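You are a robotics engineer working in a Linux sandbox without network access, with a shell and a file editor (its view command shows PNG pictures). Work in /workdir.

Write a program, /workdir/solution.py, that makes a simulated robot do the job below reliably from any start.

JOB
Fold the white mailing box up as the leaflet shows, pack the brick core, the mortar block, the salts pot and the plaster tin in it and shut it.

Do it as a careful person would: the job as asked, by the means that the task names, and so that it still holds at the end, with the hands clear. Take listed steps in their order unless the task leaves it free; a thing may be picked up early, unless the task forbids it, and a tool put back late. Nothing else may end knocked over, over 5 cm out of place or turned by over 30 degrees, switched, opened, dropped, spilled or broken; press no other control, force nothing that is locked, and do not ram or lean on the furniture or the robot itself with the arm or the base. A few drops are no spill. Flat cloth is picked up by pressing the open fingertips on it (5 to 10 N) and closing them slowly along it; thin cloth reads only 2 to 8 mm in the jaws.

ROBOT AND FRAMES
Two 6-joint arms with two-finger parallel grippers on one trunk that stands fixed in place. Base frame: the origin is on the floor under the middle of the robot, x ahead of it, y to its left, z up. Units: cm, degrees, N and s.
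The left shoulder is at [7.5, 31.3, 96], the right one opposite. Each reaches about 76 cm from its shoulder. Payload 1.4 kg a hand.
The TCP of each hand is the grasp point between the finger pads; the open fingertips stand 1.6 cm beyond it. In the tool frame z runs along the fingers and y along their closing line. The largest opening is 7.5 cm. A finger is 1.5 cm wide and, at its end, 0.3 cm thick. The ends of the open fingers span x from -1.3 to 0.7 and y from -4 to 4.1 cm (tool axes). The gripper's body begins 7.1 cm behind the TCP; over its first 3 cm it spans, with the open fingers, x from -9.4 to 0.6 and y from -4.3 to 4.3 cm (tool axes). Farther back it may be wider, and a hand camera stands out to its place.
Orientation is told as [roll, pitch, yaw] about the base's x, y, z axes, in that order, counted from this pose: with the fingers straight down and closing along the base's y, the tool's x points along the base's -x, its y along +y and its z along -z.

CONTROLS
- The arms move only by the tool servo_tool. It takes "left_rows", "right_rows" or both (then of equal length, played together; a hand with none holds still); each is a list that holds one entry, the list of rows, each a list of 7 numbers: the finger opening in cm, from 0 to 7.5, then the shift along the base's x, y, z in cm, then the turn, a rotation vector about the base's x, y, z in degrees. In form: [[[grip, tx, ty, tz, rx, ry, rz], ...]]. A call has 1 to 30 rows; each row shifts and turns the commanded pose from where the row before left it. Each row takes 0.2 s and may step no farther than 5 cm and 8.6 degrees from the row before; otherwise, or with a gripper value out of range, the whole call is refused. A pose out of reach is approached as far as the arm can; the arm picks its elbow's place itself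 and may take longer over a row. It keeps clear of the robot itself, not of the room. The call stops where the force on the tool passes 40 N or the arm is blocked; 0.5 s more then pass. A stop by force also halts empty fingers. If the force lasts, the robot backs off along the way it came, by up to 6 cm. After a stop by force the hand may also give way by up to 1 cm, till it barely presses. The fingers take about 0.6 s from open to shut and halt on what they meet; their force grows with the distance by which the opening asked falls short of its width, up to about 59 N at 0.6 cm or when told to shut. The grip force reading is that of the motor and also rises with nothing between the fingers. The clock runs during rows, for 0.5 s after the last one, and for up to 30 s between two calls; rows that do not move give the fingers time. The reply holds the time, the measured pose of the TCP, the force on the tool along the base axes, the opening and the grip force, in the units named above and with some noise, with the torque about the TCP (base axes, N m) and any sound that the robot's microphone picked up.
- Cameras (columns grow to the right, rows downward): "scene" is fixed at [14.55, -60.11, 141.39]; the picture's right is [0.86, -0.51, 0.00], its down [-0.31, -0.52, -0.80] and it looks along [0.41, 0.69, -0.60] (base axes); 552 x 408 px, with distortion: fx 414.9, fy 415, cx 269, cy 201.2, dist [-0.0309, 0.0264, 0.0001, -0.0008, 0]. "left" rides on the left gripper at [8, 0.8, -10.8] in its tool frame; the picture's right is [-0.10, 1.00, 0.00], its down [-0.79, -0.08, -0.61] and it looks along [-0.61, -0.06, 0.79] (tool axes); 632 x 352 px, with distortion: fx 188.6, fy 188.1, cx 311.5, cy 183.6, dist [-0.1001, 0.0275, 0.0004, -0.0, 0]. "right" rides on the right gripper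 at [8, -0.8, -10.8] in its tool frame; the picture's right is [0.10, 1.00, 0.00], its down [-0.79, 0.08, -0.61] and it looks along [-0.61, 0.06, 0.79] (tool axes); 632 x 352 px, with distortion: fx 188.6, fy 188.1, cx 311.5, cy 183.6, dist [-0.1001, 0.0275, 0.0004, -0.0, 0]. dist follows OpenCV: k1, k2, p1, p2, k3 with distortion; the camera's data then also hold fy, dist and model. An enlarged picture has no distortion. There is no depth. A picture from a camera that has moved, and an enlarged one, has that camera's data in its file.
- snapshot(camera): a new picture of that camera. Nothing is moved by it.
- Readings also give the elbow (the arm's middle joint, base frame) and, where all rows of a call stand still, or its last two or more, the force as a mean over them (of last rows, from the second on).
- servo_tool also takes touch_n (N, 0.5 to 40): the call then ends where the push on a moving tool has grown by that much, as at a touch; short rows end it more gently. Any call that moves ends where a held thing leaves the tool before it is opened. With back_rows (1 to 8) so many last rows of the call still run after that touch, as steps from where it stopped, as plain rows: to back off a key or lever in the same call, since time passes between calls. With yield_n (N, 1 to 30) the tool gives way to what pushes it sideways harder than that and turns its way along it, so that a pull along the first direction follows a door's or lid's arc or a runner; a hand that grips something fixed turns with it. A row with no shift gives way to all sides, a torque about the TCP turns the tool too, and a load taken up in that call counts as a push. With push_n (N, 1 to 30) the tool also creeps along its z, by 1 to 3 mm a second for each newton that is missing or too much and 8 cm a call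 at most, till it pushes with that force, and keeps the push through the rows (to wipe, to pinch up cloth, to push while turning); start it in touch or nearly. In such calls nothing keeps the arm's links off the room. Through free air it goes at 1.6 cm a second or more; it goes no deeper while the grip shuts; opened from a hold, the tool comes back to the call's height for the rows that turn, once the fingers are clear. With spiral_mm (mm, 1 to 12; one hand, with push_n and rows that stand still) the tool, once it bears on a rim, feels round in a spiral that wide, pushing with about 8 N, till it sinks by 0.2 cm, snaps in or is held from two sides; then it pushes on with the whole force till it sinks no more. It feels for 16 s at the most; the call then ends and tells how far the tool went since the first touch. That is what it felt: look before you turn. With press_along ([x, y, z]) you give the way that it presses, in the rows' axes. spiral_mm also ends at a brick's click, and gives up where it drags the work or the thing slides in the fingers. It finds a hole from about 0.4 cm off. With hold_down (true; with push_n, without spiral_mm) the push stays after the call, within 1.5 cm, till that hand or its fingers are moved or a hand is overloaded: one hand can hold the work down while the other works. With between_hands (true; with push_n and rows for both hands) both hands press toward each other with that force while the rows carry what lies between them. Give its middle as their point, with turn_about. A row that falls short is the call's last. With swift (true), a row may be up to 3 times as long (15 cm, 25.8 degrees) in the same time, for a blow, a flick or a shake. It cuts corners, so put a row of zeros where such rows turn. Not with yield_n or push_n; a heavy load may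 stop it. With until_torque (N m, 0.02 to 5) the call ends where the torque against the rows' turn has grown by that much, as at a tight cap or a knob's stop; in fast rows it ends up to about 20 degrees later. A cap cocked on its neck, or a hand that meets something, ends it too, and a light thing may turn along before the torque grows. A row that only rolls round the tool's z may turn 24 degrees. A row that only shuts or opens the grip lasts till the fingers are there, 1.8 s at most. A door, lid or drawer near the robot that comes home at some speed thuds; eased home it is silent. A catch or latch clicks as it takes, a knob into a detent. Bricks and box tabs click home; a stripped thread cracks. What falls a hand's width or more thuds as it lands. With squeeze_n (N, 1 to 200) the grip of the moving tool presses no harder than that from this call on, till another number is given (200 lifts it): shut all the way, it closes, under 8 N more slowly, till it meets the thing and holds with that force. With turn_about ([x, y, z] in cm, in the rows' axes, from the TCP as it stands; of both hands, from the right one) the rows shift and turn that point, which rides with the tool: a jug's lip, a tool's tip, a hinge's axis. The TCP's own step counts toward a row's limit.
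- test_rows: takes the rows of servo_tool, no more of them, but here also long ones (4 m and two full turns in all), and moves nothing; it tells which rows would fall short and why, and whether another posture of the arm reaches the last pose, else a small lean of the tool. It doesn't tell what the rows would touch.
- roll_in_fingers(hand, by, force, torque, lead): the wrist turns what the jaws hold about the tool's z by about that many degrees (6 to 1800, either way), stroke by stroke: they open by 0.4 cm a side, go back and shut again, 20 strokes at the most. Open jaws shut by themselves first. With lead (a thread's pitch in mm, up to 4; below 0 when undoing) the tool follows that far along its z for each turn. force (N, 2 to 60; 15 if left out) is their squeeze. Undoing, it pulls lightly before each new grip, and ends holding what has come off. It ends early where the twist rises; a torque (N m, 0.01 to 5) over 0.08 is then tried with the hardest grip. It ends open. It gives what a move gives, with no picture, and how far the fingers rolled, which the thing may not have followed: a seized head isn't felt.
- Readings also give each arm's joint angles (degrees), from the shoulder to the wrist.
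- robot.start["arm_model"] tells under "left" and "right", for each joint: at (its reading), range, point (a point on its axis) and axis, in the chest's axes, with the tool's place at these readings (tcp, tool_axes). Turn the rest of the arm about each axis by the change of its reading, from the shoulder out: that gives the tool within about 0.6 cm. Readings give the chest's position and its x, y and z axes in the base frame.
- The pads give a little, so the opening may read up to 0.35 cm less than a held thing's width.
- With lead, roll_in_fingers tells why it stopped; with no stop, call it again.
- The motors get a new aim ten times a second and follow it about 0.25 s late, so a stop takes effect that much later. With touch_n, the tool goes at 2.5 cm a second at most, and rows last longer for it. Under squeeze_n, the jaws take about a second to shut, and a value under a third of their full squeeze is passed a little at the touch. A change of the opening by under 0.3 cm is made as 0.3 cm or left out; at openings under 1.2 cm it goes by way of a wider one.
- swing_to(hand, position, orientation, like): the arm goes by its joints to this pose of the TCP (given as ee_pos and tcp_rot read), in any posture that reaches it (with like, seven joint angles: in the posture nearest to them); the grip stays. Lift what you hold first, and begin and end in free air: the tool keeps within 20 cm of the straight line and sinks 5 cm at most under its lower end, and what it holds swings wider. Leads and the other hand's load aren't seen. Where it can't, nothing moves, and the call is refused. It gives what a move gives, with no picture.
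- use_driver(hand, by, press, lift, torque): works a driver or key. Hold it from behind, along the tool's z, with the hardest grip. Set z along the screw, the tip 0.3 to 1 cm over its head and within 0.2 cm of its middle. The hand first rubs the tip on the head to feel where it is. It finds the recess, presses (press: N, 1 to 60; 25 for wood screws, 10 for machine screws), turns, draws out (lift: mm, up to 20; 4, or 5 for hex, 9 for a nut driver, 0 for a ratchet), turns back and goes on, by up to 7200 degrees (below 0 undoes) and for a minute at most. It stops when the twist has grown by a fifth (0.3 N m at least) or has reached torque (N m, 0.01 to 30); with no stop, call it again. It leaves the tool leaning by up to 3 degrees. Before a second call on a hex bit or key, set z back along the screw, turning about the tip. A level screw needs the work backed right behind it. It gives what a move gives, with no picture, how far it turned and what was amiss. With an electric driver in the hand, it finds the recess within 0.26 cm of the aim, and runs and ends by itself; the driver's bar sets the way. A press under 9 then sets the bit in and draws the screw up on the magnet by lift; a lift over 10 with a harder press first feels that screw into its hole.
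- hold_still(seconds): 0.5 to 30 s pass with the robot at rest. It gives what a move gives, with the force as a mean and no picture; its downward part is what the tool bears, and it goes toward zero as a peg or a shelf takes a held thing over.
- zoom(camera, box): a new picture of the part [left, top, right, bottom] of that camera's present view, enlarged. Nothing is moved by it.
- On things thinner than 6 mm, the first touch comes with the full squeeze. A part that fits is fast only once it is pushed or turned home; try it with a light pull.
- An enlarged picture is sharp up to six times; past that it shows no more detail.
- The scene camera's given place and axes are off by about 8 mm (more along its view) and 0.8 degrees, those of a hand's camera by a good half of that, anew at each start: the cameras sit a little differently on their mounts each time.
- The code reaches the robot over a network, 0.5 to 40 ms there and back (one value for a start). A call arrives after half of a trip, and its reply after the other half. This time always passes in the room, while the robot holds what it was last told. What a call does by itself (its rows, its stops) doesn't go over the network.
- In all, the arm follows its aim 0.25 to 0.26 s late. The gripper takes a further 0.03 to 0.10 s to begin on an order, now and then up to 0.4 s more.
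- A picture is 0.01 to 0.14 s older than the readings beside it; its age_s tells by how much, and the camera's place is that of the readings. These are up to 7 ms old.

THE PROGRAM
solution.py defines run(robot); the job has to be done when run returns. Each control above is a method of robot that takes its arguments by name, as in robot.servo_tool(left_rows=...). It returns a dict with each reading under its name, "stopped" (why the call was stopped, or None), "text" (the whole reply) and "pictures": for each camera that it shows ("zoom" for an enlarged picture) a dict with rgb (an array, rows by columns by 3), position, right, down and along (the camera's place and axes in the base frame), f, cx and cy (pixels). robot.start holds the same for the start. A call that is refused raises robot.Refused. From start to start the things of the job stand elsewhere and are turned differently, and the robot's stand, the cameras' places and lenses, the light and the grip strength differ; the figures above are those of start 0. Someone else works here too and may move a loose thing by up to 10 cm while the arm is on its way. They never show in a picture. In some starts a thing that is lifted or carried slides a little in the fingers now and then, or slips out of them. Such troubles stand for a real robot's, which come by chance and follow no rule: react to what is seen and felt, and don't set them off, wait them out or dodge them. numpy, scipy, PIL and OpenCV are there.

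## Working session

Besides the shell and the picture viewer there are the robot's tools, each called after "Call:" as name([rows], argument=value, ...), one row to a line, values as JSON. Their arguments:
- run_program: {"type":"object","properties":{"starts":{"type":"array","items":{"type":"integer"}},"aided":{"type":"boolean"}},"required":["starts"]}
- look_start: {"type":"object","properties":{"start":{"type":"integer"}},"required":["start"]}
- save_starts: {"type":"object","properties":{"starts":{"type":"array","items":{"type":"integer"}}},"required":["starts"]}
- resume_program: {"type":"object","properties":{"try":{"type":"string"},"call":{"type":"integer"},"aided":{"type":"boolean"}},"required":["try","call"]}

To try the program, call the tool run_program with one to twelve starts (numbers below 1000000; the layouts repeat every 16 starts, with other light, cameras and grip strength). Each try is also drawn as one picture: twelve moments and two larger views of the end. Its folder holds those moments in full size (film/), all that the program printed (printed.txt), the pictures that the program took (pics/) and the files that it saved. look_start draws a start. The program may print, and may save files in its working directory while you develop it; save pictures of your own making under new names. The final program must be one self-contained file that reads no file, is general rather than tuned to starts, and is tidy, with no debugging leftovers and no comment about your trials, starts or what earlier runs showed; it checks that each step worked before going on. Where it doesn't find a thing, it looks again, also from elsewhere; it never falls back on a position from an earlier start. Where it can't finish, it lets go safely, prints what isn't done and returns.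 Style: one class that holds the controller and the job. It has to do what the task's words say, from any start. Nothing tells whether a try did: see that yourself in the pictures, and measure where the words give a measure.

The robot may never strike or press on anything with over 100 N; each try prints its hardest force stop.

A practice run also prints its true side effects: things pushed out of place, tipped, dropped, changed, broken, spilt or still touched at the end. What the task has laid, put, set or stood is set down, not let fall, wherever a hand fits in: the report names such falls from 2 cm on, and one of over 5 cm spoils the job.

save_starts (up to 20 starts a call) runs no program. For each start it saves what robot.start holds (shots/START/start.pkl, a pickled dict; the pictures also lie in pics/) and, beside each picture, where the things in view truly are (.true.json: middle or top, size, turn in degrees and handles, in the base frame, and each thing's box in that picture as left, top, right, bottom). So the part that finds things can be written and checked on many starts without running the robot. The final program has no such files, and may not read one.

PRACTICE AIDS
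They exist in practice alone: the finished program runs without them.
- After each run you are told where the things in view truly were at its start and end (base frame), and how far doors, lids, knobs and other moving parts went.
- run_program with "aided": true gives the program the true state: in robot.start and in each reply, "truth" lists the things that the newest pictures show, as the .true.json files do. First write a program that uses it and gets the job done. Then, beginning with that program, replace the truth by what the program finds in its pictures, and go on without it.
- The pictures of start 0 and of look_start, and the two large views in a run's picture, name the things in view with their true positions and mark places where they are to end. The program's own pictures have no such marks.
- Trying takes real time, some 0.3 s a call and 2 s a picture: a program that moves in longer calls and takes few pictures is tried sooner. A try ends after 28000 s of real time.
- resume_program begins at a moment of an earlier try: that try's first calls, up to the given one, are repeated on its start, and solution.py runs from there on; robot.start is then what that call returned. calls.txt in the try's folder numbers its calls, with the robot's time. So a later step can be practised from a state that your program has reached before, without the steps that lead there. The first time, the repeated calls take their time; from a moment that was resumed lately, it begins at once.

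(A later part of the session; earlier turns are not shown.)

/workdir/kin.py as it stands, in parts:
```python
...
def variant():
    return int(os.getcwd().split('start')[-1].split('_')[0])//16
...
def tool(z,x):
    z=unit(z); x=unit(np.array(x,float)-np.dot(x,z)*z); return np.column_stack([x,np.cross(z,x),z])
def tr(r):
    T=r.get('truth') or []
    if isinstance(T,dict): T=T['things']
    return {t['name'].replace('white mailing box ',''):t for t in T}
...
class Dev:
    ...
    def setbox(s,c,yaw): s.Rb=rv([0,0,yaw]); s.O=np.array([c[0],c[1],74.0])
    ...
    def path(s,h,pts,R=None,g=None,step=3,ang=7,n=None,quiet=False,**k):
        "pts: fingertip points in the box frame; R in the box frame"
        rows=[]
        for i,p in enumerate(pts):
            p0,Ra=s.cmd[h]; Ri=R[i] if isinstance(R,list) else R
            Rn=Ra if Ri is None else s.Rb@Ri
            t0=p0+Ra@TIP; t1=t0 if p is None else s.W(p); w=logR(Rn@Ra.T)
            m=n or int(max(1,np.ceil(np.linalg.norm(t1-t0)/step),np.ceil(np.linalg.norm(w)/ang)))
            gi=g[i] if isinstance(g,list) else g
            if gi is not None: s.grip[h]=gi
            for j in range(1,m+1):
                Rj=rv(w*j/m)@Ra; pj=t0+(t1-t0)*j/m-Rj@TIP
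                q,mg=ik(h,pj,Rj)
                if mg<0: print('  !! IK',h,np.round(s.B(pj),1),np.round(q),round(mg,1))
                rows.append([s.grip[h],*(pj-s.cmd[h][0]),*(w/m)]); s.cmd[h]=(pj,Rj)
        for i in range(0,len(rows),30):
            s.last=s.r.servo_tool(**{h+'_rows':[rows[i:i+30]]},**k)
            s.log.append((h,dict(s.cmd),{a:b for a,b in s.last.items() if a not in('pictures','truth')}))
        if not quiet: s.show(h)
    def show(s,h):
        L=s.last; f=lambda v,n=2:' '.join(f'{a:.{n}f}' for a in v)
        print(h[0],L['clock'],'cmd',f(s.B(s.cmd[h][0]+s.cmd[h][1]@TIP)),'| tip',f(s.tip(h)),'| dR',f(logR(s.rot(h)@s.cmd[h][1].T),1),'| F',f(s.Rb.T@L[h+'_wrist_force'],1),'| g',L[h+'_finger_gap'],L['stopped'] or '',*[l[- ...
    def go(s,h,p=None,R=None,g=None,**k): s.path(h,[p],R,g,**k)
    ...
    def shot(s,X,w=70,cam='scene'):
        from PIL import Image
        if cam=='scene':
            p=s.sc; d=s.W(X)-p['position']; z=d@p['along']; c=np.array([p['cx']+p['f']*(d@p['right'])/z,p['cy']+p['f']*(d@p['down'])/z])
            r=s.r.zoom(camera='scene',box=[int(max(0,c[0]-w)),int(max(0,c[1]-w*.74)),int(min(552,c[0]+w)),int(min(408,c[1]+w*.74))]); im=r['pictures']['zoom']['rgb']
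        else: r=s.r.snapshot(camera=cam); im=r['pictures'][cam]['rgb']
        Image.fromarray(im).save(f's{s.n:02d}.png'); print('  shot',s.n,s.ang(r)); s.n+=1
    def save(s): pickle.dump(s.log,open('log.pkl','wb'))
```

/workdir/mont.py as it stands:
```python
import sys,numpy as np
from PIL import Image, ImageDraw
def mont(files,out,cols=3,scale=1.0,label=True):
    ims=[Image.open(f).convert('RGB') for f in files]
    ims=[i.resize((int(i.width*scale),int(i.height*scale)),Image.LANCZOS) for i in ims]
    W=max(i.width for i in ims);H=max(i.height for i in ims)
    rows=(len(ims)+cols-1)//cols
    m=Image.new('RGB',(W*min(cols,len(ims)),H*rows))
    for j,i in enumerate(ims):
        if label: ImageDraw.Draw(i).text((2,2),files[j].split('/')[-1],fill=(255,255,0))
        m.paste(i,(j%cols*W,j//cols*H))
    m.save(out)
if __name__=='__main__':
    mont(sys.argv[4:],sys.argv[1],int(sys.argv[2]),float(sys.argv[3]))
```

Call:
run_program(starts=[8,24,40], aided=true)

```text
start 8: the program crashed; ended at 35 s after 26 calls; force stops 0; side effects: lab box is still touched; picture: runs/007_start8/film.png
truly, at the start (base frame, cm): white mailing box middle [34.5, -4.3, 74.1], turned -4.0 degrees; brick core middle [30.4, 44.7, 75.4], turned -50.0 degrees; white mailing box inside top [34.6, -4.1, 74.3], turned -4.0 degrees; mortar block middle [28.7, 33.0, 75.4], turned -94.0 degrees; salts pot middle [45.8, -27.7, 75.5], turned -62.0 degrees; plaster tin middle [36.7, -35.8, 75.3], turned -37.0 degrees; white mailing box front wall middle [33.8, -14.7, 74.1], turned to -0.0 degrees (shut 90.0, open 0.0); white mailing box lid middle [36.1, 16.0, 74.1], turned to 0.0 degrees (shut 90.0, open 0.0); white mailing box wall top middle [33.5, -17.8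, 74.1], turned to -0.0 degrees (shut 90.0, open 0.0); white mailing box back wall middle [35.3, 6.1, 74.1], turned to -0.0 degrees (shut 90.0, open 0.0); white mailing box left lid wing middle [24.4, 17.2, 74.1], turned to 0.0 degrees (shut 90.0, open 0.0); white mailing box inner wall middle [33.3, -20.8, 74.1], turned to -0.0 degrees (shut 90.0, open 0.0); white mailing box left front ear middle [20.9, -13.6, 74.1], turned to -0.0 degrees (shut 90.0, open 0.0); white mailing box left back ear middle [22.5, 6.9, 74.1], turned to 0.0 degrees (shut 90.0, open 0.0); white mailing box left side middle [21.7, -3.3, 74.1], turned to 0.0 degrees (shut 90.0, open 0.0); white mailing box lid flap middle [36.8, 25.4, 74.1], turned to 0.0 degrees (shut 90.0, open 0.0)
truly, at the end (base frame, cm): white mailing box middle [34.8, -4.0, 74.1], turned -4.0 degrees; brick core middle [30.4, 44.7, 75.4], turned -50.0 degrees; white mailing box inside top [34.8, -3.8, 74.3], turned -4.0 degrees; mortar block middle [28.7, 33.0, 75.4], turned -94.0 degrees; salts pot middle [45.8, -27.7, 75.5], turned -62.0 degrees; plaster tin middle [36.7, -35.8, 75.3], turned -37.0 degrees; white mailing box right side middle [47.7, -4.9, 74.2], turned to 0.0 degrees (shut 90.0, open 0.0); white mailing box right back ear middle [48.4, 5.3, 74.2], turned to 0.0 degrees (shut 90.0, open 0.0); white mailing box right front ear middle [46.9, -15.1, 74.2], turned to 0.0 degrees (shut 90.0, open 0.0); white mailing box back wall middle [35.5, 6.4, 74.2], turned to 0.0 degrees (shut 90.0, open 0.0); white mailing box front wall middle [34.0, -14.4, 74.1], turned to 0.0 degrees (shut 90.0, open 0.0); white mailing box wall top middle [33.8, -17.5, 74.1], turned to 0.0 degrees (shut 90.0, open 0.0); white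 mailing box inner wall middle [33.6, -20.5, 74.2], turned to 0.0 degrees (shut 90.0, open 0.0); white mailing box lid flap middle [36.8, 25.7, 74.1], turned to 0.0 degrees (shut 90.0, open 0.0); white mailing box lid middle [36.2, 16.3, 74.1], turned to -0.0 degrees (shut 90.0, open 0.0); white mailing box right lid wing middle [48.0, 15.8, 74.2], turned to 0.0 degrees (shut 90.0, open 0.0)
truly, parts that move: white mailing box front wall turns from 90 (shut) to 0 (open) degrees: -0 at the start, -0 to -0 on the way, 0 at the end; white mailing box lid turns from 90 (shut) to 0 (open) degrees: 0 at the start, 0 to 0 on the way, -0 at the end; white mailing box wall top turns from 90 (shut) to 0 (open) degrees: -0 at the start, -0 to -0 on the way, 0 at the end; white mailing box back wall turns from 90 (shut) to 0 (open) degrees: -0 at the start, -0 to -0 on the way, 0 at the end; white mailing box left lid wing turns from 90 (shut) to 0 (open) degrees: 0 at the start, 0 to 0 on the way, 0 at the end; white mailing box inner wall turns from 90 (shut) to 0 (open) degrees: -0 at the start, -0 to -0 on the way, 0 at the end; white mailing box left front ear turns from 90 (shut) to 0 (open) degrees: -0 at the start, -0 to -0 on the way, -0 at the end; white mailing box left back ear turns from 90 (shut) to 0 (open) degrees: 0 at the start, 0 to 0 on the way, 0 at the end
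Traceback (most recent call last):
  File "solution.py", line 117, in run
    mv([(a*min(1,(7.5-g)/5),g,9.3,zz) for g in (2,4,6,7.5)],n=2)
    ~~^^^^^^^^^^^^^^^^^^^^^^^^^^^^^^^^^^^^^^^^^^^^^^^^^^^^^^^^^^
  File "solution.py", line 101, in mv
    P=[pose(*l) for l in L]; D.path(h,[p for p,_ in P],[r for _,r in P],[l[1] for l in L],**k)
                             ~~~~~~^^^^^^^^^^^^^^^^^^^^^^^^^^^^^^^^^^^^^^^^^^^^^^^^^^^^^^^^^^^
  File "solution.py", line 72, in path
    s.last=s.r.servo_tool(**{h+'_rows':[rows[i:i+30]]},**k)
           ~~~~~~~~~~~~~~^^^^^^^^^^^^^^^^^^^^^^^^^^^^^^^^^^
Refused: row 5 steps farther than a row can; nothing moved

start 24: the program crashed; ended at 35 s after 26 calls; force stops 0; side effects: lab box is still touched; picture: runs/007_start24/film.png
truly, at the start (base frame, cm): white mailing box middle [34.5, -4.3, 74.1], turned -4.0 degrees; brick core middle [30.4, 44.7, 75.4], turned -50.0 degrees; white mailing box inside top [34.6, -4.1, 74.3], turned -4.0 degrees; mortar block middle [28.7, 33.0, 75.4], turned -94.0 degrees; salts pot middle [45.8, -27.7, 75.5], turned -62.0 degrees; plaster tin middle [36.7, -35.8, 75.3], turned -37.0 degrees; white mailing box front wall middle [33.8, -14.7, 74.1], turned to -0.0 degrees (shut 90.0, open 0.0); white mailing box lid middle [36.1, 16.0, 74.1], turned to 0.0 degrees (shut 90.0, open 0.0); white mailing box back wall middle [35.3, 6.1, 74.1], turned to -0.0 degrees (shut 90.0, open 0.0); white mailing box wall top middle [33.5, -17.8, 74.1], turned to -0.0 degrees (shut 90.0, open 0.0); white mailing box left lid wing middle [24.4, 17.2, 74.1], turned to 0.0 degrees (shut 90.0, open 0.0); white mailing box left back ear middle [22.5, 6.9, 74.1], turned to 0.0 degrees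 (shut 90.0, open 0.0); white mailing box left front ear middle [20.9, -13.6, 74.1], turned to -0.0 degrees (shut 90.0, open 0.0); white mailing box inner wall middle [33.3, -20.8, 74.1], turned to -0.0 degrees (shut 90.0, open 0.0); white mailing box left side middle [21.7, -3.3, 74.1], turned to 0.0 degrees (shut 90.0, open 0.0); white mailing box lid flap middle [36.8, 25.4, 74.1], turned to 0.0 degrees (shut 90.0, open 0.0)
truly, at the end (base frame, cm): white mailing box middle [35.0, -4.0, 74.1], turned -4.0 degrees; brick core middle [30.4, 44.7, 75.4], turned -50.0 degrees; white mailing box inside top [35.1, -3.8, 74.3], turned -4.0 degrees; mortar block middle [28.7, 33.0, 75.4], turned -94.0 degrees; salts pot middle [45.8, -27.7, 75.5], turned -62.0 degrees; plaster tin middle [36.7, -35.8, 75.3], turned -37.0 degrees; white mailing box right side middle [47.9, -4.9, 74.2], turned to 0.0 degrees (shut 90.0, open 0.0); white mailing box right back ear middle [48.6, 5.3, 74.2], turned to 0.0 degrees (shut 90.0, open 0.0); white mailing box right front ear middle [47.2, -15.1, 74.2], turned to 0.0 degrees (shut 90.0, open 0.0); white mailing box back wall middle [35.8, 6.4, 74.1], turned to 0.0 degrees (shut 90.0, open 0.0); white mailing box front wall middle [34.3, -14.4, 74.2], turned to 0.0 degrees (shut 90.0, open 0.0); white mailing box wall top middle [34.1, -17.5, 74.2], turned to 0.0 degrees (shut 90.0, open 0.0); white mailing box inner wall middle [33.9, -20.5, 74.2], turned to -0.0 degrees (shut 90.0, open 0.0); white mailing box lid flap middle [37.2, 25.7, 74.1], turned to 0.0 degrees (shut 90.0, open 0.0); white mailing box lid middle [36.5, 16.3, 74.1], turned to -0.0 degrees (shut 90.0, open 0.0); white mailing box right lid wing middle [48.3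, 15.8, 74.2], turned to 0.0 degrees (shut 90.0, open 0.0)
truly, parts that move: white mailing box front wall turns from 90 (shut) to 0 (open) degrees: -0 at the start, -0 to -0 on the way, 0 at the end; white mailing box lid turns from 90 (shut) to 0 (open) degrees: 0 at the start, 0 to 0 on the way, -0 at the end; white mailing box back wall turns from 90 (shut) to 0 (open) degrees: -0 at the start, -0 to -0 on the way, 0 at the end; white mailing box wall top turns from 90 (shut) to 0 (open) degrees: -0 at the start, -0 to -0 on the way, 0 at the end; white mailing box left lid wing turns from 90 (shut) to 0 (open) degrees: 0 at the start, 0 to 0 on the way, 0 at the end; white mailing box left back ear turns from 90 (shut) to 0 (open) degrees: 0 at the start, 0 to 0 on the way, 0 at the end; white mailing box left front ear turns from 90 (shut) to 0 (open) degrees: -0 at the start, -0 to -0 on the way, -0 at the end; white mailing box inner wall turns from 90 (shut) to 0 (open) degrees: -0 at the start, -0 to -0 on the way, -0 at the end
Traceback (most recent call last):
  File "solution.py", line 117, in run
    mv([(a*min(1,(7.5-g)/5),g,9.3,zz) for g in (2,4,6,7.5)],n=2)
    ~~^^^^^^^^^^^^^^^^^^^^^^^^^^^^^^^^^^^^^^^^^^^^^^^^^^^^^^^^^^
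  File "solution.py", line 101, in mv
    P=[pose(*l) for l in L]; D.path(h,[p for p,_ in P],[r for _,r in P],[l[1] for l in L],**k)
                             ~~~~~~^^^^^^^^^^^^^^^^^^^^^^^^^^^^^^^^^^^^^^^^^^^^^^^^^^^^^^^^^^^
  File "solution.py", line 72, in path
    s.last=s.r.servo_tool(**{h+'_rows':[rows[i:i+30]]},**k)
           ~~~~~~~~~~~~~~^^^^^^^^^^^^^^^^^^^^^^^^^^^^^^^^^^
Refused: row 5 steps farther than a row can; nothing moved

start 40: the program crashed; ended at 35 s after 26 calls; force stops 0; side effects: lab box is still touched; picture: runs/007_start40/film.png
truly, at the start (base frame, cm): white mailing box middle [34.5, -4.3, 74.1], turned -4.0 degrees; brick core middle [30.4, 44.7, 75.4], turned -50.0 degrees; white mailing box inside top [34.6, -4.1, 74.3], turned -4.0 degrees; mortar block middle [28.7, 33.0, 75.4], turned -94.0 degrees; salts pot middle [45.8, -27.7, 75.5], turned -62.0 degrees; plaster tin middle [36.7, -35.8, 75.3], turned -37.0 degrees; white mailing box front wall middle [33.8, -14.7, 74.1], turned to -0.0 degrees (shut 90.0, open 0.0); white mailing box wall top middle [33.5, -17.8, 74.1], turned to -0.0 degrees (shut 90.0, open 0.0); white mailing box lid middle [36.1, 16.0, 74.1], turned to 0.0 degrees (shut 90.0, open 0.0); white mailing box left lid wing middle [24.4, 17.2, 74.1], turned to 0.0 degrees (shut 90.0, open 0.0); white mailing box inner wall middle [33.3, -20.8, 74.1], turned to -0.0 degrees (shut 90.0, open 0.0); white mailing box left front ear middle [20.9, -13.6, 74.1], turned to -0.0 degrees (shut 90.0, open 0.0); white mailing box back wall middle [35.3, 6.1, 74.1], turned to -0.0 degrees (shut 90.0, open 0.0); white mailing box left back ear middle [22.5, 6.9, 74.1], turned to 0.0 degrees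 (shut 90.0, open 0.0); white mailing box left side middle [21.7, -3.3, 74.1], turned to 0.0 degrees (shut 90.0, open 0.0); white mailing box lid flap middle [36.8, 25.4, 74.1], turned to 0.0 degrees (shut 90.0, open 0.0)
truly, at the end (base frame, cm): white mailing box middle [35.8, -3.7, 74.1], turned -4.0 degrees; brick core middle [30.4, 44.7, 75.4], turned -50.0 degrees; white mailing box inside top [35.8, -3.6, 74.3], turned -4.0 degrees; mortar block middle [28.7, 33.0, 75.4], turned -94.0 degrees; salts pot middle [45.8, -27.7, 75.5], turned -62.0 degrees; plaster tin middle [36.7, -35.8, 75.3], turned -37.0 degrees; white mailing box right side middle [48.7, -4.7, 74.2], turned to 0.0 degrees (shut 90.0, open 0.0); white mailing box right front ear middle [47.9, -14.9, 74.2], turned to 0.0 degrees (shut 90.0, open 0.0); white mailing box right back ear middle [49.4, 5.5, 74.2], turned to 0.0 degrees (shut 90.0, open 0.0); white mailing box front wall middle [35.0, -14.1, 74.2], turned to 0.0 degrees (shut 90.0, open 0.0); white mailing box back wall middle [36.6, 6.7, 74.2], turned to 0.0 degrees (shut 90.0, open 0.0); white mailing box wall top middle [34.8, -17.2, 74.2], turned to 0.0 degrees (shut 90.0, open 0.0); white mailing box inner wall middle [34.6, -20.2, 74.2], turned to 0.0 degrees (shut 90.0, open 0.0); white mailing box lid middle [37.3, 16.5, 74.2], turned to -0.0 degrees (shut 90.0, open 0.0); white mailing box lid flap middle [38.0, 26.0, 74.1], turned to 0.0 degrees (shut 90.0, open 0.0); white mailing box right lid wing middle [49.1, 16.0, 74.2], turned to 0.0 degrees (shut 90.0, open 0.0)
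truly, parts that move: white mailing box front wall turns from 90 (shut) to 0 (open) degrees: -0 at the start, -0 to -0 on the way, 0 at the end; white mailing box wall top turns from 90 (shut) to 0 (open) degrees: -0 at the start, -0 to -0 on the way, 0 at the end; white mailing box lid turns from 90 (shut) to 0 (open) degrees: 0 at the start, 0 to 0 on the way, -0 at the end; white mailing box left lid wing turns from 90 (shut) to 0 (open) degrees: 0 at the start, 0 to 0 on the way, 0 at the end; white mailing box inner wall turns from 90 (shut) to 0 (open) degrees: -0 at the start, -0 to -0 on the way, 0 at the end; white mailing box left front ear turns from 90 (shut) to 0 (open) degrees: -0 at the start, -0 to -0 on the way, -0 at the end; white mailing box back wall turns from 90 (shut) to 0 (open) degrees: -0 at the start, -0 to -0 on the way, 0 at the end; white mailing box left back ear turns from 90 (shut) to 0 (open) degrees: 0 at the start, 0 to 0 on the way, 0 at the end
Traceback (most recent call last):
  File "solution.py", line 117, in run
    mv([(a*min(1,(7.5-g)/5),g,9.3,zz) for g in (2,4,6,7.5)],n=2)
    ~~^^^^^^^^^^^^^^^^^^^^^^^^^^^^^^^^^^^^^^^^^^^^^^^^^^^^^^^^^^
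  File "solution.py", line 101, in mv
    P=[pose(*l) for l in L]; D.path(h,[p for p,_ in P],[r for _,r in P],[l[1] for l in L],**k)
                             ~~~~~~^^^^^^^^^^^^^^^^^^^^^^^^^^^^^^^^^^^^^^^^^^^^^^^^^^^^^^^^^^^
  File "solution.py", line 72, in path
    s.last=s.r.servo_tool(**{h+'_rows':[rows[i:i+30]]},**k)
           ~~~~~~~~~~~~~~^^^^^^^^^^^^^^^^^^^^^^^^^^^^^^^^^^
Refused: row 5 steps farther than a row can; nothing moved
```

```bash
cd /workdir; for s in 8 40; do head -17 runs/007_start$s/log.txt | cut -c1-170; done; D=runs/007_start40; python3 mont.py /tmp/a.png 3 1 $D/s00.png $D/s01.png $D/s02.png
```

```text
l 1.3 cmd -0.00 25.00 18.00 | tip -0.43 25.06 18.21 | dR 0.5 0.2 0.1 | F -6.1 0.5 -1.3 | g 0.0  >> box [0.  0.  0.1] -4.0 0 
r 4.6 cmd 11.75 -1.00 9.00 | tip 11.63 -1.18 9.51 | dR 0.3 -0.1 -0.6 | F 0.9 0.5 0.4 | g 7.5  >> box [0.  0.  0.1] -4.0 0 
r 5.7 cmd 13.05 -1.00 1.87 | tip 12.79 -0.96 2.55 | dR -0.4 -0.1 -0.2 | F -3.7 -3.4 1.3 | g 7.5  >> box [0.  0.  0.1] -4.0 0 
r 7.0 cmd 13.05 -1.00 -1.63 | tip 13.29 -0.52 0.54 | dR 0.2 -1.1 -0.2 | F 0.8 2.0 6.0 | g 7.5  >> box [0.  0.  0.1] -4.0 0 
  shot 0 >> box [0.  0.  0.1] -4.0 0 
r 8.6 cmd 12.55 -1.00 -1.60 | tip 12.58 -0.44 0.47 | dR 0.7 -0.2 -0.1 | F -1.7 -0.4 6.3 | g 5.62  >> box [ 0.2 -0.1  0.1] -4.0 0 
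r 9.5 cmd 12.42 -1.00 -1.13 | tip 12.54 -0.59 0.81 | dR 0.8 0.0 0.2 | F 4.9 4.5 8.2 | g 5.33  >> box [ 0.3 -0.1  0.1] -4.0 0 
r 10.5 cmd 12.35 -1.00 -0.77 | tip 12.51 -0.61 1.08 | dR 0.1 -0.1 0.4 | F 3.7 5.6 7.2 | g 5.32  >> box [ 0.3 -0.1  0.1] -4.0 0 
  shot 1 >> box [ 0.3 -0.1  0.1] -4.0 0 
r 11.6 cmd 12.22 -1.00 -0.42 | tip 12.45 -0.61 1.39 | dR -0.4 -0.6 0.5 | F 0.1 3.9 9.3 | g 5.32  >> box [ 0.3 -0.1  0.1] -4.0 0 
r 12.5 cmd 12.05 -1.00 -0.10 | tip 12.63 -0.53 1.71 | dR -0.3 -1.7 0.2 | F 0.9 1.8 4.9 | g 5.3  >> box [ 0.6 -0.1  0.2] -4.0 0 
r 13.4 cmd 11.83 -1.00 0.20 | tip 12.65 -0.44 1.95 | dR 0.0 -2.4 -0.1 | F -2.0 0.5 6.2 | g 5.3  >> box [ 0.9 -0.   0.1] -4.0 0 
  shot 2 >> box [ 0.9 -0.   0.1] -4.0 0 
r 14.5 cmd 11.50 -1.00 0.53 | tip 12.21 -0.28 2.25 | dR 1.3 -2.3 -0.3 | F 0.6 2.0 3.9 | g 5.3  >> box [ 0.9 -0.   0.1] -4.0 0 
r 15.4 cmd 11.71 -1.00 1.37 | tip 12.78 -0.38 3.16 | dR 1.3 -4.3 -1.0 | F 0.9 0.7 1.6 | g 7.46  >> box [ 0.9 -0.   0.1] -4.0 0 
r 17.5 cmd 13.05 -1.00 -1.50 | tip 14.16 -0.37 0.72 | dR 0.7 -3.6 0.3 | F -6.7 -5.5 4.9 | g 7.49  >> box [ 0.9 -0.   0.1] -4.0 0 
  shot 3 >> box [ 0.9 -0.   0.1] -4.0 0 
l 1.4 cmd -0.00 25.00 18.00 | tip 0.02 25.07 18.57 | dR 0.3 -0.8 0.2 | F -1.2 -0.1 1.9 | g 0.0  >> box [0.  0.  0.1] -4.0 0 
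r 4.5 cmd 11.75 -1.00 9.00 | tip 11.52 -1.34 9.30 | dR -0.1 0.6 -0.6 | F -7.8 -7.5 -0.4 | g 7.5  >> box [0.  0.  0.1] -4.0 0 
r 5.6 cmd 13.05 -1.00 1.87 | tip 12.70 -0.99 2.32 | dR -0.3 -0.1 0.2 | F -11.5 -7.7 1.1 | g 7.5  >> box [0.  0.  0.1] -4.0 0 
r 7.2 cmd 13.05 -1.00 -2.63 | tip 13.21 -0.63 0.48 | dR 0.3 -1.0 0.2 | F -2.7 -0.9 9.5 | g 7.5  >> box [0.  0.  0.1] -4.0 0 
  shot 0 >> box [0.  0.  0.1] -4.0 0 
r 8.7 cmd 12.55 -1.00 -2.60 | tip 12.59 -0.61 0.44 | dR 0.5 -0.0 -0.1 | F 2.0 1.3 11.2 | g 5.76  >> box [ 0.3 -0.1  0.1] -4.0 0 
r 9.6 cmd 12.42 -1.00 -2.13 | tip 12.53 -0.69 0.79 | dR 0.1 -0.0 0.2 | F 3.7 4.3 11.5 | g 5.48  >> box [ 0.3 -0.1  0.1] -4.0 0 
r 10.6 cmd 12.35 -1.00 -1.77 | tip 12.48 -0.67 1.11 | dR -0.8 -0.4 0.5 | F 0.2 3.8 13.6 | g 5.48  >> box [ 0.3 -0.1  0.1] -4.0 0 
  shot 1 >> box [ 0.3 -0.1  0.1] -4.0 0 
r 11.7 cmd 12.22 -1.00 -1.42 | tip 12.54 -0.59 1.39 | dR -1.3 -1.1 0.5 | F -1.7 1.7 12.6 | g 5.46  >> box [0.5 0.  0.2] -4.0 0 
r 12.6 cmd 12.05 -1.00 -1.10 | tip 13.03 -0.37 1.73 | dR -1.1 -3.0 0.0 | F -1.2 1.5 8.9 | g 5.44  >> box [1.2 0.2 0.1] -4.0 0 
r 13.6 cmd 11.83 -1.00 -0.80 | tip 13.15 -0.27 1.99 | dR -0.1 -4.0 -0.6 | F -1.2 -1.8 8.6 | g 5.44  >> box [1.6 0.3 0.1] -4.0 0 
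  shot 2 >> box [1.6 0.3 0.1] -4.0 0 
r 14.7 cmd 11.50 -1.00 -0.47 | tip 12.76 -0.18 2.27 | dR 1.5 -4.1 -1.0 | F -0.6 -0.1 8.2 | g 5.42  >> box [1.6 0.3 0.1] -4.0 0 
r 15.6 cmd 11.71 -1.00 0.37 | tip 13.26 -0.29 3.15 | dR 1.0 -6.3 -1.6 | F -0.9 -1.4 4.7 | g 7.44  >> box [1.6 0.3 0.1] -4.0 0 
r 17.7 cmd 13.05 -1.00 -2.50 | tip 14.65 -0.21 0.75 | dR 0.5 -4.4 0.5 | F -7.2 -6.0 9.9 | g 7.48  >> box [1.6 0.3 0.1] -4.0 0 
  shot 3 >> box [1.6 0.3 0.1] -4.0 0 
```

View /tmp/a.png

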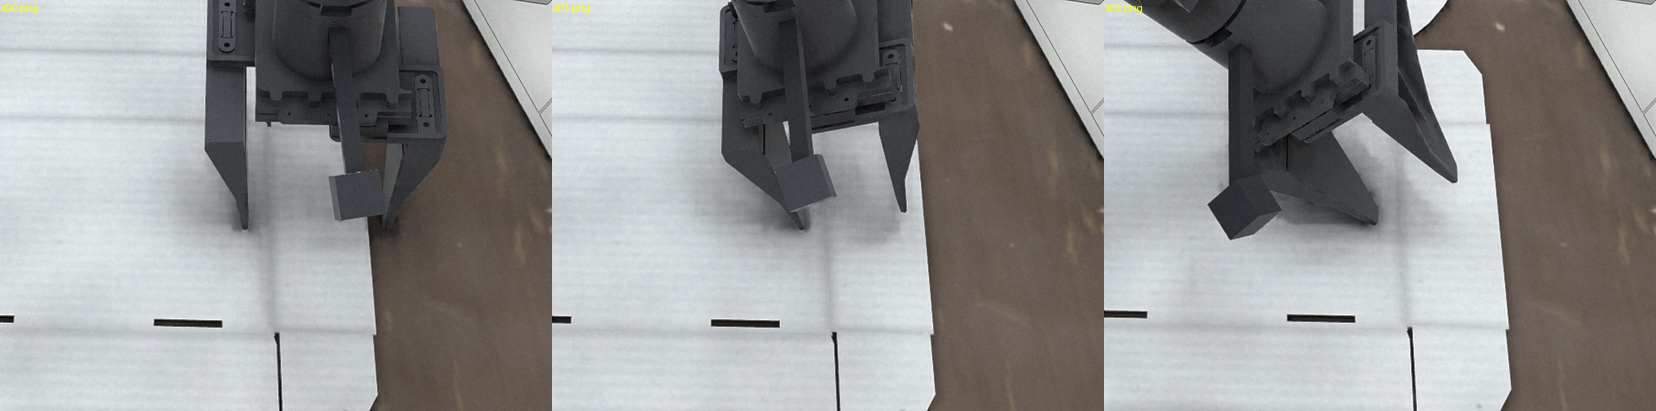

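```bash
cd /workdir; python3 - <<'EOF'
s=open('kin.py').read()
s=s.replace("m=n or int(max(1,np.ceil(np.linalg.norm(t1-t0)/step),np.ceil(np.linalg.norm(w)/ang)))","m=max(n,int(np.ceil(np.linalg.norm(w)/8.4))) if n else int(max(1,np.ceil(np.linalg.norm(t1-t0)/step),np.ceil(np.linalg.norm(w)/ang)))")
open('kin.py','w').write(s)
EOF
cat > exp.py <<'EOF'
def run(robot):
    V=variant()
    D=Dev(robot); b=tr(robot.start)['white mailing box']; D.setbox(b['centre'],b['yaw'])
    D.go('left',[0,25,18],None,0)
    U=np.array([1.,0,0]);Z=np.array([0,0,1.]);h='right'
    def pose(a,g,u=9.3,z=0.3):
        t=np.radians(a); y=np.cos(t)*U+np.sin(t)*Z
        return np.array([u,-1,z])+g/2*y, tool(np.sin(t)*U-np.cos(t)*Z,[0,-1,0])
    def mv(L,**k):
        P=[pose(*l) for l in L]; D.path(h,[p for p,_ in P],[r for _,r in P],[l[1] for l in L],**k)
    sq=10; zz=-2.2; a0=[-4,-6,-8][V]
    mv([(0,7.5,8,9)]); D.shot(0,cam='right'); mv([(a0,7.5,9.,2.5)]); D.shot(0,cam='right'); mv([(a0,7.5,9.,zz)],step=1)
    D.shot([12,0,0],40); D.shot(0,cam='right')
    mv([(a0,5.3,9.6,zz)],n=4,squeeze_n=sq)
    D.shot([12,0,0],40)
    for a in (0,8,16,24,32,40,50):
        mv([(a,5.0,9.8-a/50,zz)],n=2)
        if a in(16,40): D.shot([10,0,3],60)
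    mv([(50,7.5,8.3,zz)],n=2)
    mv([(0,7.5,8.8,zz)])
    D.shot([10,0,3],75)
    mv([(0,g,8.8,zz) for g in (6,5,4,3,2)],n=1)
    mv([(0,7.5,8.8,zz)],n=3)
    for a in (15,30,45,55):
        mv([(a*min(1,(7.5-g)/5),g,9,zz) for g in (6,5,4,3,2,1.5,0)],n=2)
        if a==45: D.shot([10,0,3],75)
        mv([(a*min(1,(7.5-g)/5),g,8.8,zz) for g in (2,4,6,7.5)],n=2)
    mv([(0,7.5,8,10)])
    for i in range(3):
        D.last=robot.hold_still(seconds=5); D.show('right')
    D.shot([5,0,0],110); D.save()
EOF
cat kin.py exp.py > solution.py
```

```text
(no output)
```

Call:
run_program(starts=[8,24,40], aided=true)

```text
start 8: the program ran to its end; ended at 64 s after 38 calls; force stops 0; side effects: none; picture: runs/008_start8/film.png
truly, at the start (base frame, cm): white mailing box middle [34.5, -4.3, 74.1], turned -4.0 degrees; brick core middle [30.4, 44.7, 75.4], turned -50.0 degrees; white mailing box inside top [34.6, -4.1, 74.3], turned -4.0 degrees; mortar block middle [28.7, 33.0, 75.4], turned -94.0 degrees; salts pot middle [45.8, -27.7, 75.5], turned -62.0 degrees; plaster tin middle [36.7, -35.8, 75.3], turned -37.0 degrees; white mailing box front wall middle [33.8, -14.7, 74.1], turned to -0.0 degrees (shut 90.0, open 0.0); white mailing box lid middle [36.1, 16.0, 74.1], turned to 0.0 degrees (shut 90.0, open 0.0); white mailing box wall top middle [33.5, -17.8, 74.1], turned to -0.0 degrees (shut 90.0, open 0.0); white mailing box back wall middle [35.3, 6.1, 74.1], turned to -0.0 degrees (shut 90.0, open 0.0); white mailing box left lid wing middle [24.4, 17.2, 74.1], turned to 0.0 degrees (shut 90.0, open 0.0); white mailing box inner wall middle [33.3, -20.8, 74.1], turned to -0.0 degrees (shut 90.0, open 0.0); white mailing box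 left front ear middle [20.9, -13.6, 74.1], turned to -0.0 degrees (shut 90.0, open 0.0); white mailing box left back ear middle [22.5, 6.9, 74.1], turned to 0.0 degrees (shut 90.0, open 0.0); white mailing box left side middle [21.7, -3.3, 74.1], turned to 0.0 degrees (shut 90.0, open 0.0); white mailing box lid flap middle [36.8, 25.4, 74.1], turned to 0.0 degrees (shut 90.0, open 0.0)
truly, at the end (base frame, cm): white mailing box middle [33.7, -3.3, 74.2], turned -5.0 degrees; brick core middle [30.4, 44.7, 75.4], turned -50.0 degrees; white mailing box inside top [33.7, -3.1, 74.3], turned -5.0 degrees; mortar block middle [28.7, 33.0, 75.4], turned -94.0 degrees; salts pot middle [45.8, -27.7, 75.5], turned -62.0 degrees; plaster tin middle [36.7, -35.8, 75.3], turned -37.0 degrees; white mailing box right side middle [46.6, -4.4, 74.2], turned to 0.0 degrees (shut 90.0, open 0.0); white mailing box right front ear middle [45.6, -14.7, 74.2], turned to 0.0 degrees (shut 90.0, open 0.0); white mailing box right back ear middle [47.5, 5.8, 74.2], turned to 0.0 degrees (shut 90.0, open 0.0); white mailing box front wall middle [32.7, -13.6, 74.2], turned to 0.0 degrees (shut 90.0, open 0.0); white mailing box wall top middle [32.5, -16.7, 74.2], turned to -0.0 degrees (shut 90.0, open 0.0); white mailing box back wall middle [34.7, 7.1, 74.2], turned to -0.0 degrees (shut 90.0, open 0.0); white mailing box lid middle [35.6, 17.0, 74.2], turned to -0.0 degrees (shut 90.0, open 0.0); white mailing box lid flap middle [36.4, 26.4, 74.1], turned to 0.0 degrees (shut 90.0, open 0.0); white mailing box inner wall middle [32.2, -19.7, 74.2], turned to 0.0 degrees (shut 90.0, open 0.0); white mailing box right lid wing middle [47.3, 16.2, 74.2], turned to 0.0 degrees (shut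 90.0, open 0.0)
truly, parts that move: white mailing box front wall turns from 90 (shut) to 0 (open) degrees: -0 at the start, -0 to -0 on the way, 0 at the end; white mailing box lid turns from 90 (shut) to 0 (open) degrees: 0 at the start, 0 to 0 on the way, -0 at the end; white mailing box wall top turns from 90 (shut) to 0 (open) degrees: -0 at the start, -0 to -0 on the way, -0 at the end; white mailing box back wall turns from 90 (shut) to 0 (open) degrees: -0 at the start, -0 to -0 on the way, -0 at the end; white mailing box left lid wing turns from 90 (shut) to 0 (open) degrees: 0 at the start, 0 to 0 on the way, 0 at the end; white mailing box inner wall turns from 90 (shut) to 0 (open) degrees: -0 at the start, -0 to -0 on the way, 0 at the end; white mailing box left front ear turns from 90 (shut) to 0 (open) degrees: -0 at the start, -0 to -0 on the way, -0 at the end; white mailing box left back ear turns from 90 (shut) to 0 (open) degrees: 0 at the start, 0 to 0 on the way, 0 at the end

start 24: the program ran to its end; ended at 64 s after 38 calls; force stops 0; side effects: none; picture: runs/008_start24/film.png
truly, at the start (base frame, cm): white mailing box middle [34.5, -4.3, 74.1], turned -4.0 degrees; brick core middle [30.4, 44.7, 75.4], turned -50.0 degrees; white mailing box inside top [34.6, -4.1, 74.3], turned -4.0 degrees; mortar block middle [28.7, 33.0, 75.4], turned -94.0 degrees; salts pot middle [45.8, -27.7, 75.5], turned -62.0 degrees; plaster tin middle [36.7, -35.8, 75.3], turned -37.0 degrees; white mailing box front wall middle [33.8, -14.7, 74.1], turned to -0.0 degrees (shut 90.0, open 0.0); white mailing box lid middle [36.1, 16.0, 74.1], turned to 0.0 degrees (shut 90.0, open 0.0); white mailing box back wall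 middle [35.3, 6.1, 74.1], turned to -0.0 degrees (shut 90.0, open 0.0); white mailing box wall top middle [33.5, -17.8, 74.1], turned to -0.0 degrees (shut 90.0, open 0.0); white mailing box left lid wing middle [24.4, 17.2, 74.1], turned to 0.0 degrees (shut 90.0, open 0.0); white mailing box left back ear middle [22.5, 6.9, 74.1], turned to 0.0 degrees (shut 90.0, open 0.0); white mailing box left front ear middle [20.9, -13.6, 74.1], turned to -0.0 degrees (shut 90.0, open 0.0); white mailing box inner wall middle [33.3, -20.8, 74.1], turned to -0.0 degrees (shut 90.0, open 0.0); white mailing box left side middle [21.7, -3.3, 74.1], turned to 0.0 degrees (shut 90.0, open 0.0); white mailing box lid flap middle [36.8, 25.4, 74.1], turned to 0.0 degrees (shut 90.0, open 0.0)
truly, at the end (base frame, cm): white mailing box middle [33.7, -3.0, 74.2], turned -6.0 degrees; brick core middle [30.4, 44.7, 75.4], turned -50.0 degrees; white mailing box inside top [33.7, -2.8, 74.3], turned -6.0 degrees; mortar block middle [28.7, 33.0, 75.4], turned -94.0 degrees; salts pot middle [45.8, -27.7, 75.5], turned -62.0 degrees; plaster tin middle [36.7, -35.8, 75.3], turned -37.0 degrees; white mailing box right side middle [46.5, -4.4, 74.2], turned to 0.0 degrees (shut 90.0, open 0.0); white mailing box right front ear middle [45.4, -14.6, 74.2], turned to 0.0 degrees (shut 90.0, open 0.0); white mailing box right back ear middle [47.6, 5.8, 74.2], turned to 0.0 degrees (shut 90.0, open 0.0); white mailing box front wall middle [32.6, -13.4, 74.2], turned to 0.0 degrees (shut 90.0, open 0.0); white mailing box wall top middle [32.2, -16.4, 74.2], turned to -0.0 degrees (shut 90.0, open 0.0); white mailing box back wall middle [34.8, 7.4, 74.2], turned to -0.0 degrees (shut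 90.0, open 0.0); white mailing box lid middle [35.9, 17.2, 74.2], turned to 0.0 degrees (shut 90.0, open 0.0); white mailing box lid flap middle [36.9, 26.6, 74.2], turned to 0.0 degrees (shut 90.0, open 0.0); white mailing box inner wall middle [31.9, -19.4, 74.2], turned to 0.0 degrees (shut 90.0, open 0.0); white mailing box left lid wing middle [24.2, 18.8, 74.2], turned to 0.0 degrees (shut 90.0, open 0.0)
truly, parts that move: white mailing box front wall turns from 90 (shut) to 0 (open) degrees: -0 at the start, -0 to -0 on the way, 0 at the end; white mailing box lid turns from 90 (shut) to 0 (open) degrees: 0 at the start, 0 to 0 on the way, 0 at the end; white mailing box back wall turns from 90 (shut) to 0 (open) degrees: -0 at the start, -0 to -0 on the way, -0 at the end; white mailing box wall top turns from 90 (shut) to 0 (open) degrees: -0 at the start, -0 to -0 on the way, -0 at the end; white mailing box left lid wing turns from 90 (shut) to 0 (open) degrees: 0 at the start, 0 to 0 on the way, 0 at the end; white mailing box left back ear turns from 90 (shut) to 0 (open) degrees: 0 at the start, 0 to 0 on the way, 0 at the end; white mailing box left front ear turns from 90 (shut) to 0 (open) degrees: -0 at the start, -0 to -0 on the way, -0 at the end; white mailing box inner wall turns from 90 (shut) to 0 (open) degrees: -0 at the start, -0 to -0 on the way, 0 at the end

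start 40: the program ran to its end; ended at 65 s after 38 calls; force stops 0; side effects: none; picture: runs/008_start40/film.png
truly, at the start (base frame, cm): white mailing box middle [34.5, -4.3, 74.1], turned -4.0 degrees; brick core middle [30.4, 44.7, 75.4], turned -50.0 degrees; white mailing box inside top [34.6, -4.1, 74.3], turned -4.0 degrees; mortar block middle [28.7, 33.0, 75.4], turned -94.0 degrees; salts pot middle [45.8, -27.7, 75.5], turned -62.0 degrees; plaster tin middle [36.7, -35.8, 75.3], turned -37.0 degrees; white mailing box front wall middle [33.8, -14.7, 74.1], turned to -0.0 degrees (shut 90.0, open 0.0); white mailing box wall top middle [33.5, -17.8, 74.1], turned to -0.0 degrees (shut 90.0, open 0.0); white mailing box lid middle [36.1, 16.0, 74.1], turned to 0.0 degrees (shut 90.0, open 0.0); white mailing box left lid wing middle [24.4, 17.2, 74.1], turned to 0.0 degrees (shut 90.0, open 0.0); white mailing box inner wall middle [33.3, -20.8, 74.1], turned to -0.0 degrees (shut 90.0, open 0.0); white mailing box left front ear middle [20.9, -13.6, 74.1], turned to -0.0 degrees (shut 90.0, open 0.0); white mailing box back wall middle [35.3, 6.1, 74.1], turned to -0.0 degrees (shut 90.0, open 0.0); white mailing box left back ear middle [22.5, 6.9, 74.1], turned to 0.0 degrees (shut 90.0, open 0.0); white mailing box left side middle [21.7, -3.3, 74.1], turned to 0.0 degrees (shut 90.0, open 0.0); white mailing box lid flap middle [36.8, 25.4, 74.1], turned to 0.0 degrees (shut 90.0, open 0.0)
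truly, at the end (base frame, cm): white mailing box middle [33.8, -3.0, 74.2], turned -6.0 degrees; brick core middle [30.4, 44.7, 75.4], turned -50.0 degrees; white mailing box inside top [33.8, -2.8, 74.3], turned -6.0 degrees; mortar block middle [28.7, 33.0, 75.4], turned -94.0 degrees; salts pot middle [45.8, -27.7, 75.5], turned -62.0 degrees; plaster tin middle [36.7, -35.8, 75.3], turned -37.0 degrees; white mailing box right side middle [46.6, -4.3, 74.2], turned to 0.0 degrees (shut 90.0, open 0.0); white mailing box right front ear middle [45.6, -14.5, 74.2], turned to 0.0 degrees (shut 90.0, open 0.0); white mailing box right back ear middle [47.6, 5.9, 74.2], turned to 0.2 degrees (shut 90.0, open 0.0); white mailing box front wall middle [32.7, -13.4, 74.2], turned to 0.0 degrees (shut 90.0, open 0.0); white mailing box wall top middle [32.4, -16.4, 74.2], turned to -0.0 degrees (shut 90.0, open 0.0); white mailing box back wall middle [34.8, 7.4, 74.2], turned to -0.0 degrees (shut 90.0, open 0.0); white mailing box lid middle [35.8, 17.2, 74.2], turned to -0.0 degrees (shut 90.0, open 0.0); white mailing box lid flap middle [36.7, 26.6, 74.1], turned to 0.0 degrees (shut 90.0, open 0.0); white mailing box inner wall middle [32.1, -19.5, 74.2], turned to 0.0 degrees (shut 90.0, open 0.0); white mailing box left lid wing middle [24.1, 18.7, 74.2], turned to 0.0 degrees (shut 90.0, open 0.0)
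truly, parts that move: white mailing box front wall turns from 90 (shut) to 0 (open) degrees: -0 at the start, -0 to -0 on the way, 0 at the end; white mailing box wall top turns from 90 (shut) to 0 (open) degrees: -0 at the start, -0 to -0 on the way, -0 at the end; white mailing box lid turns from 90 (shut) to 0 (open) degrees: 0 at the start, 0 to 0 on the way, -0 at the end; white mailing box left lid wing turns from 90 (shut) to 0 (open) degrees: 0 at the start, 0 to 0 on the way, 0 at the end; white mailing box inner wall turns from 90 (shut) to 0 (open) degrees: -0 at the start, -0 to -0 on the way, 0 at the end; white mailing box left front ear turns from 90 (shut) to 0 (open) degrees: -0 at the start, -0 to -0 on the way, -0 at the end; white mailing box back wall turns from 90 (shut) to 0 (open) degrees: -0 at the start, -0 to -0 on the way, -0 at the end; white mailing box left back ear turns from 90 (shut) to 0 (open) degrees: 0 at the start, 0 to 0 on the way, 0 at the end
```

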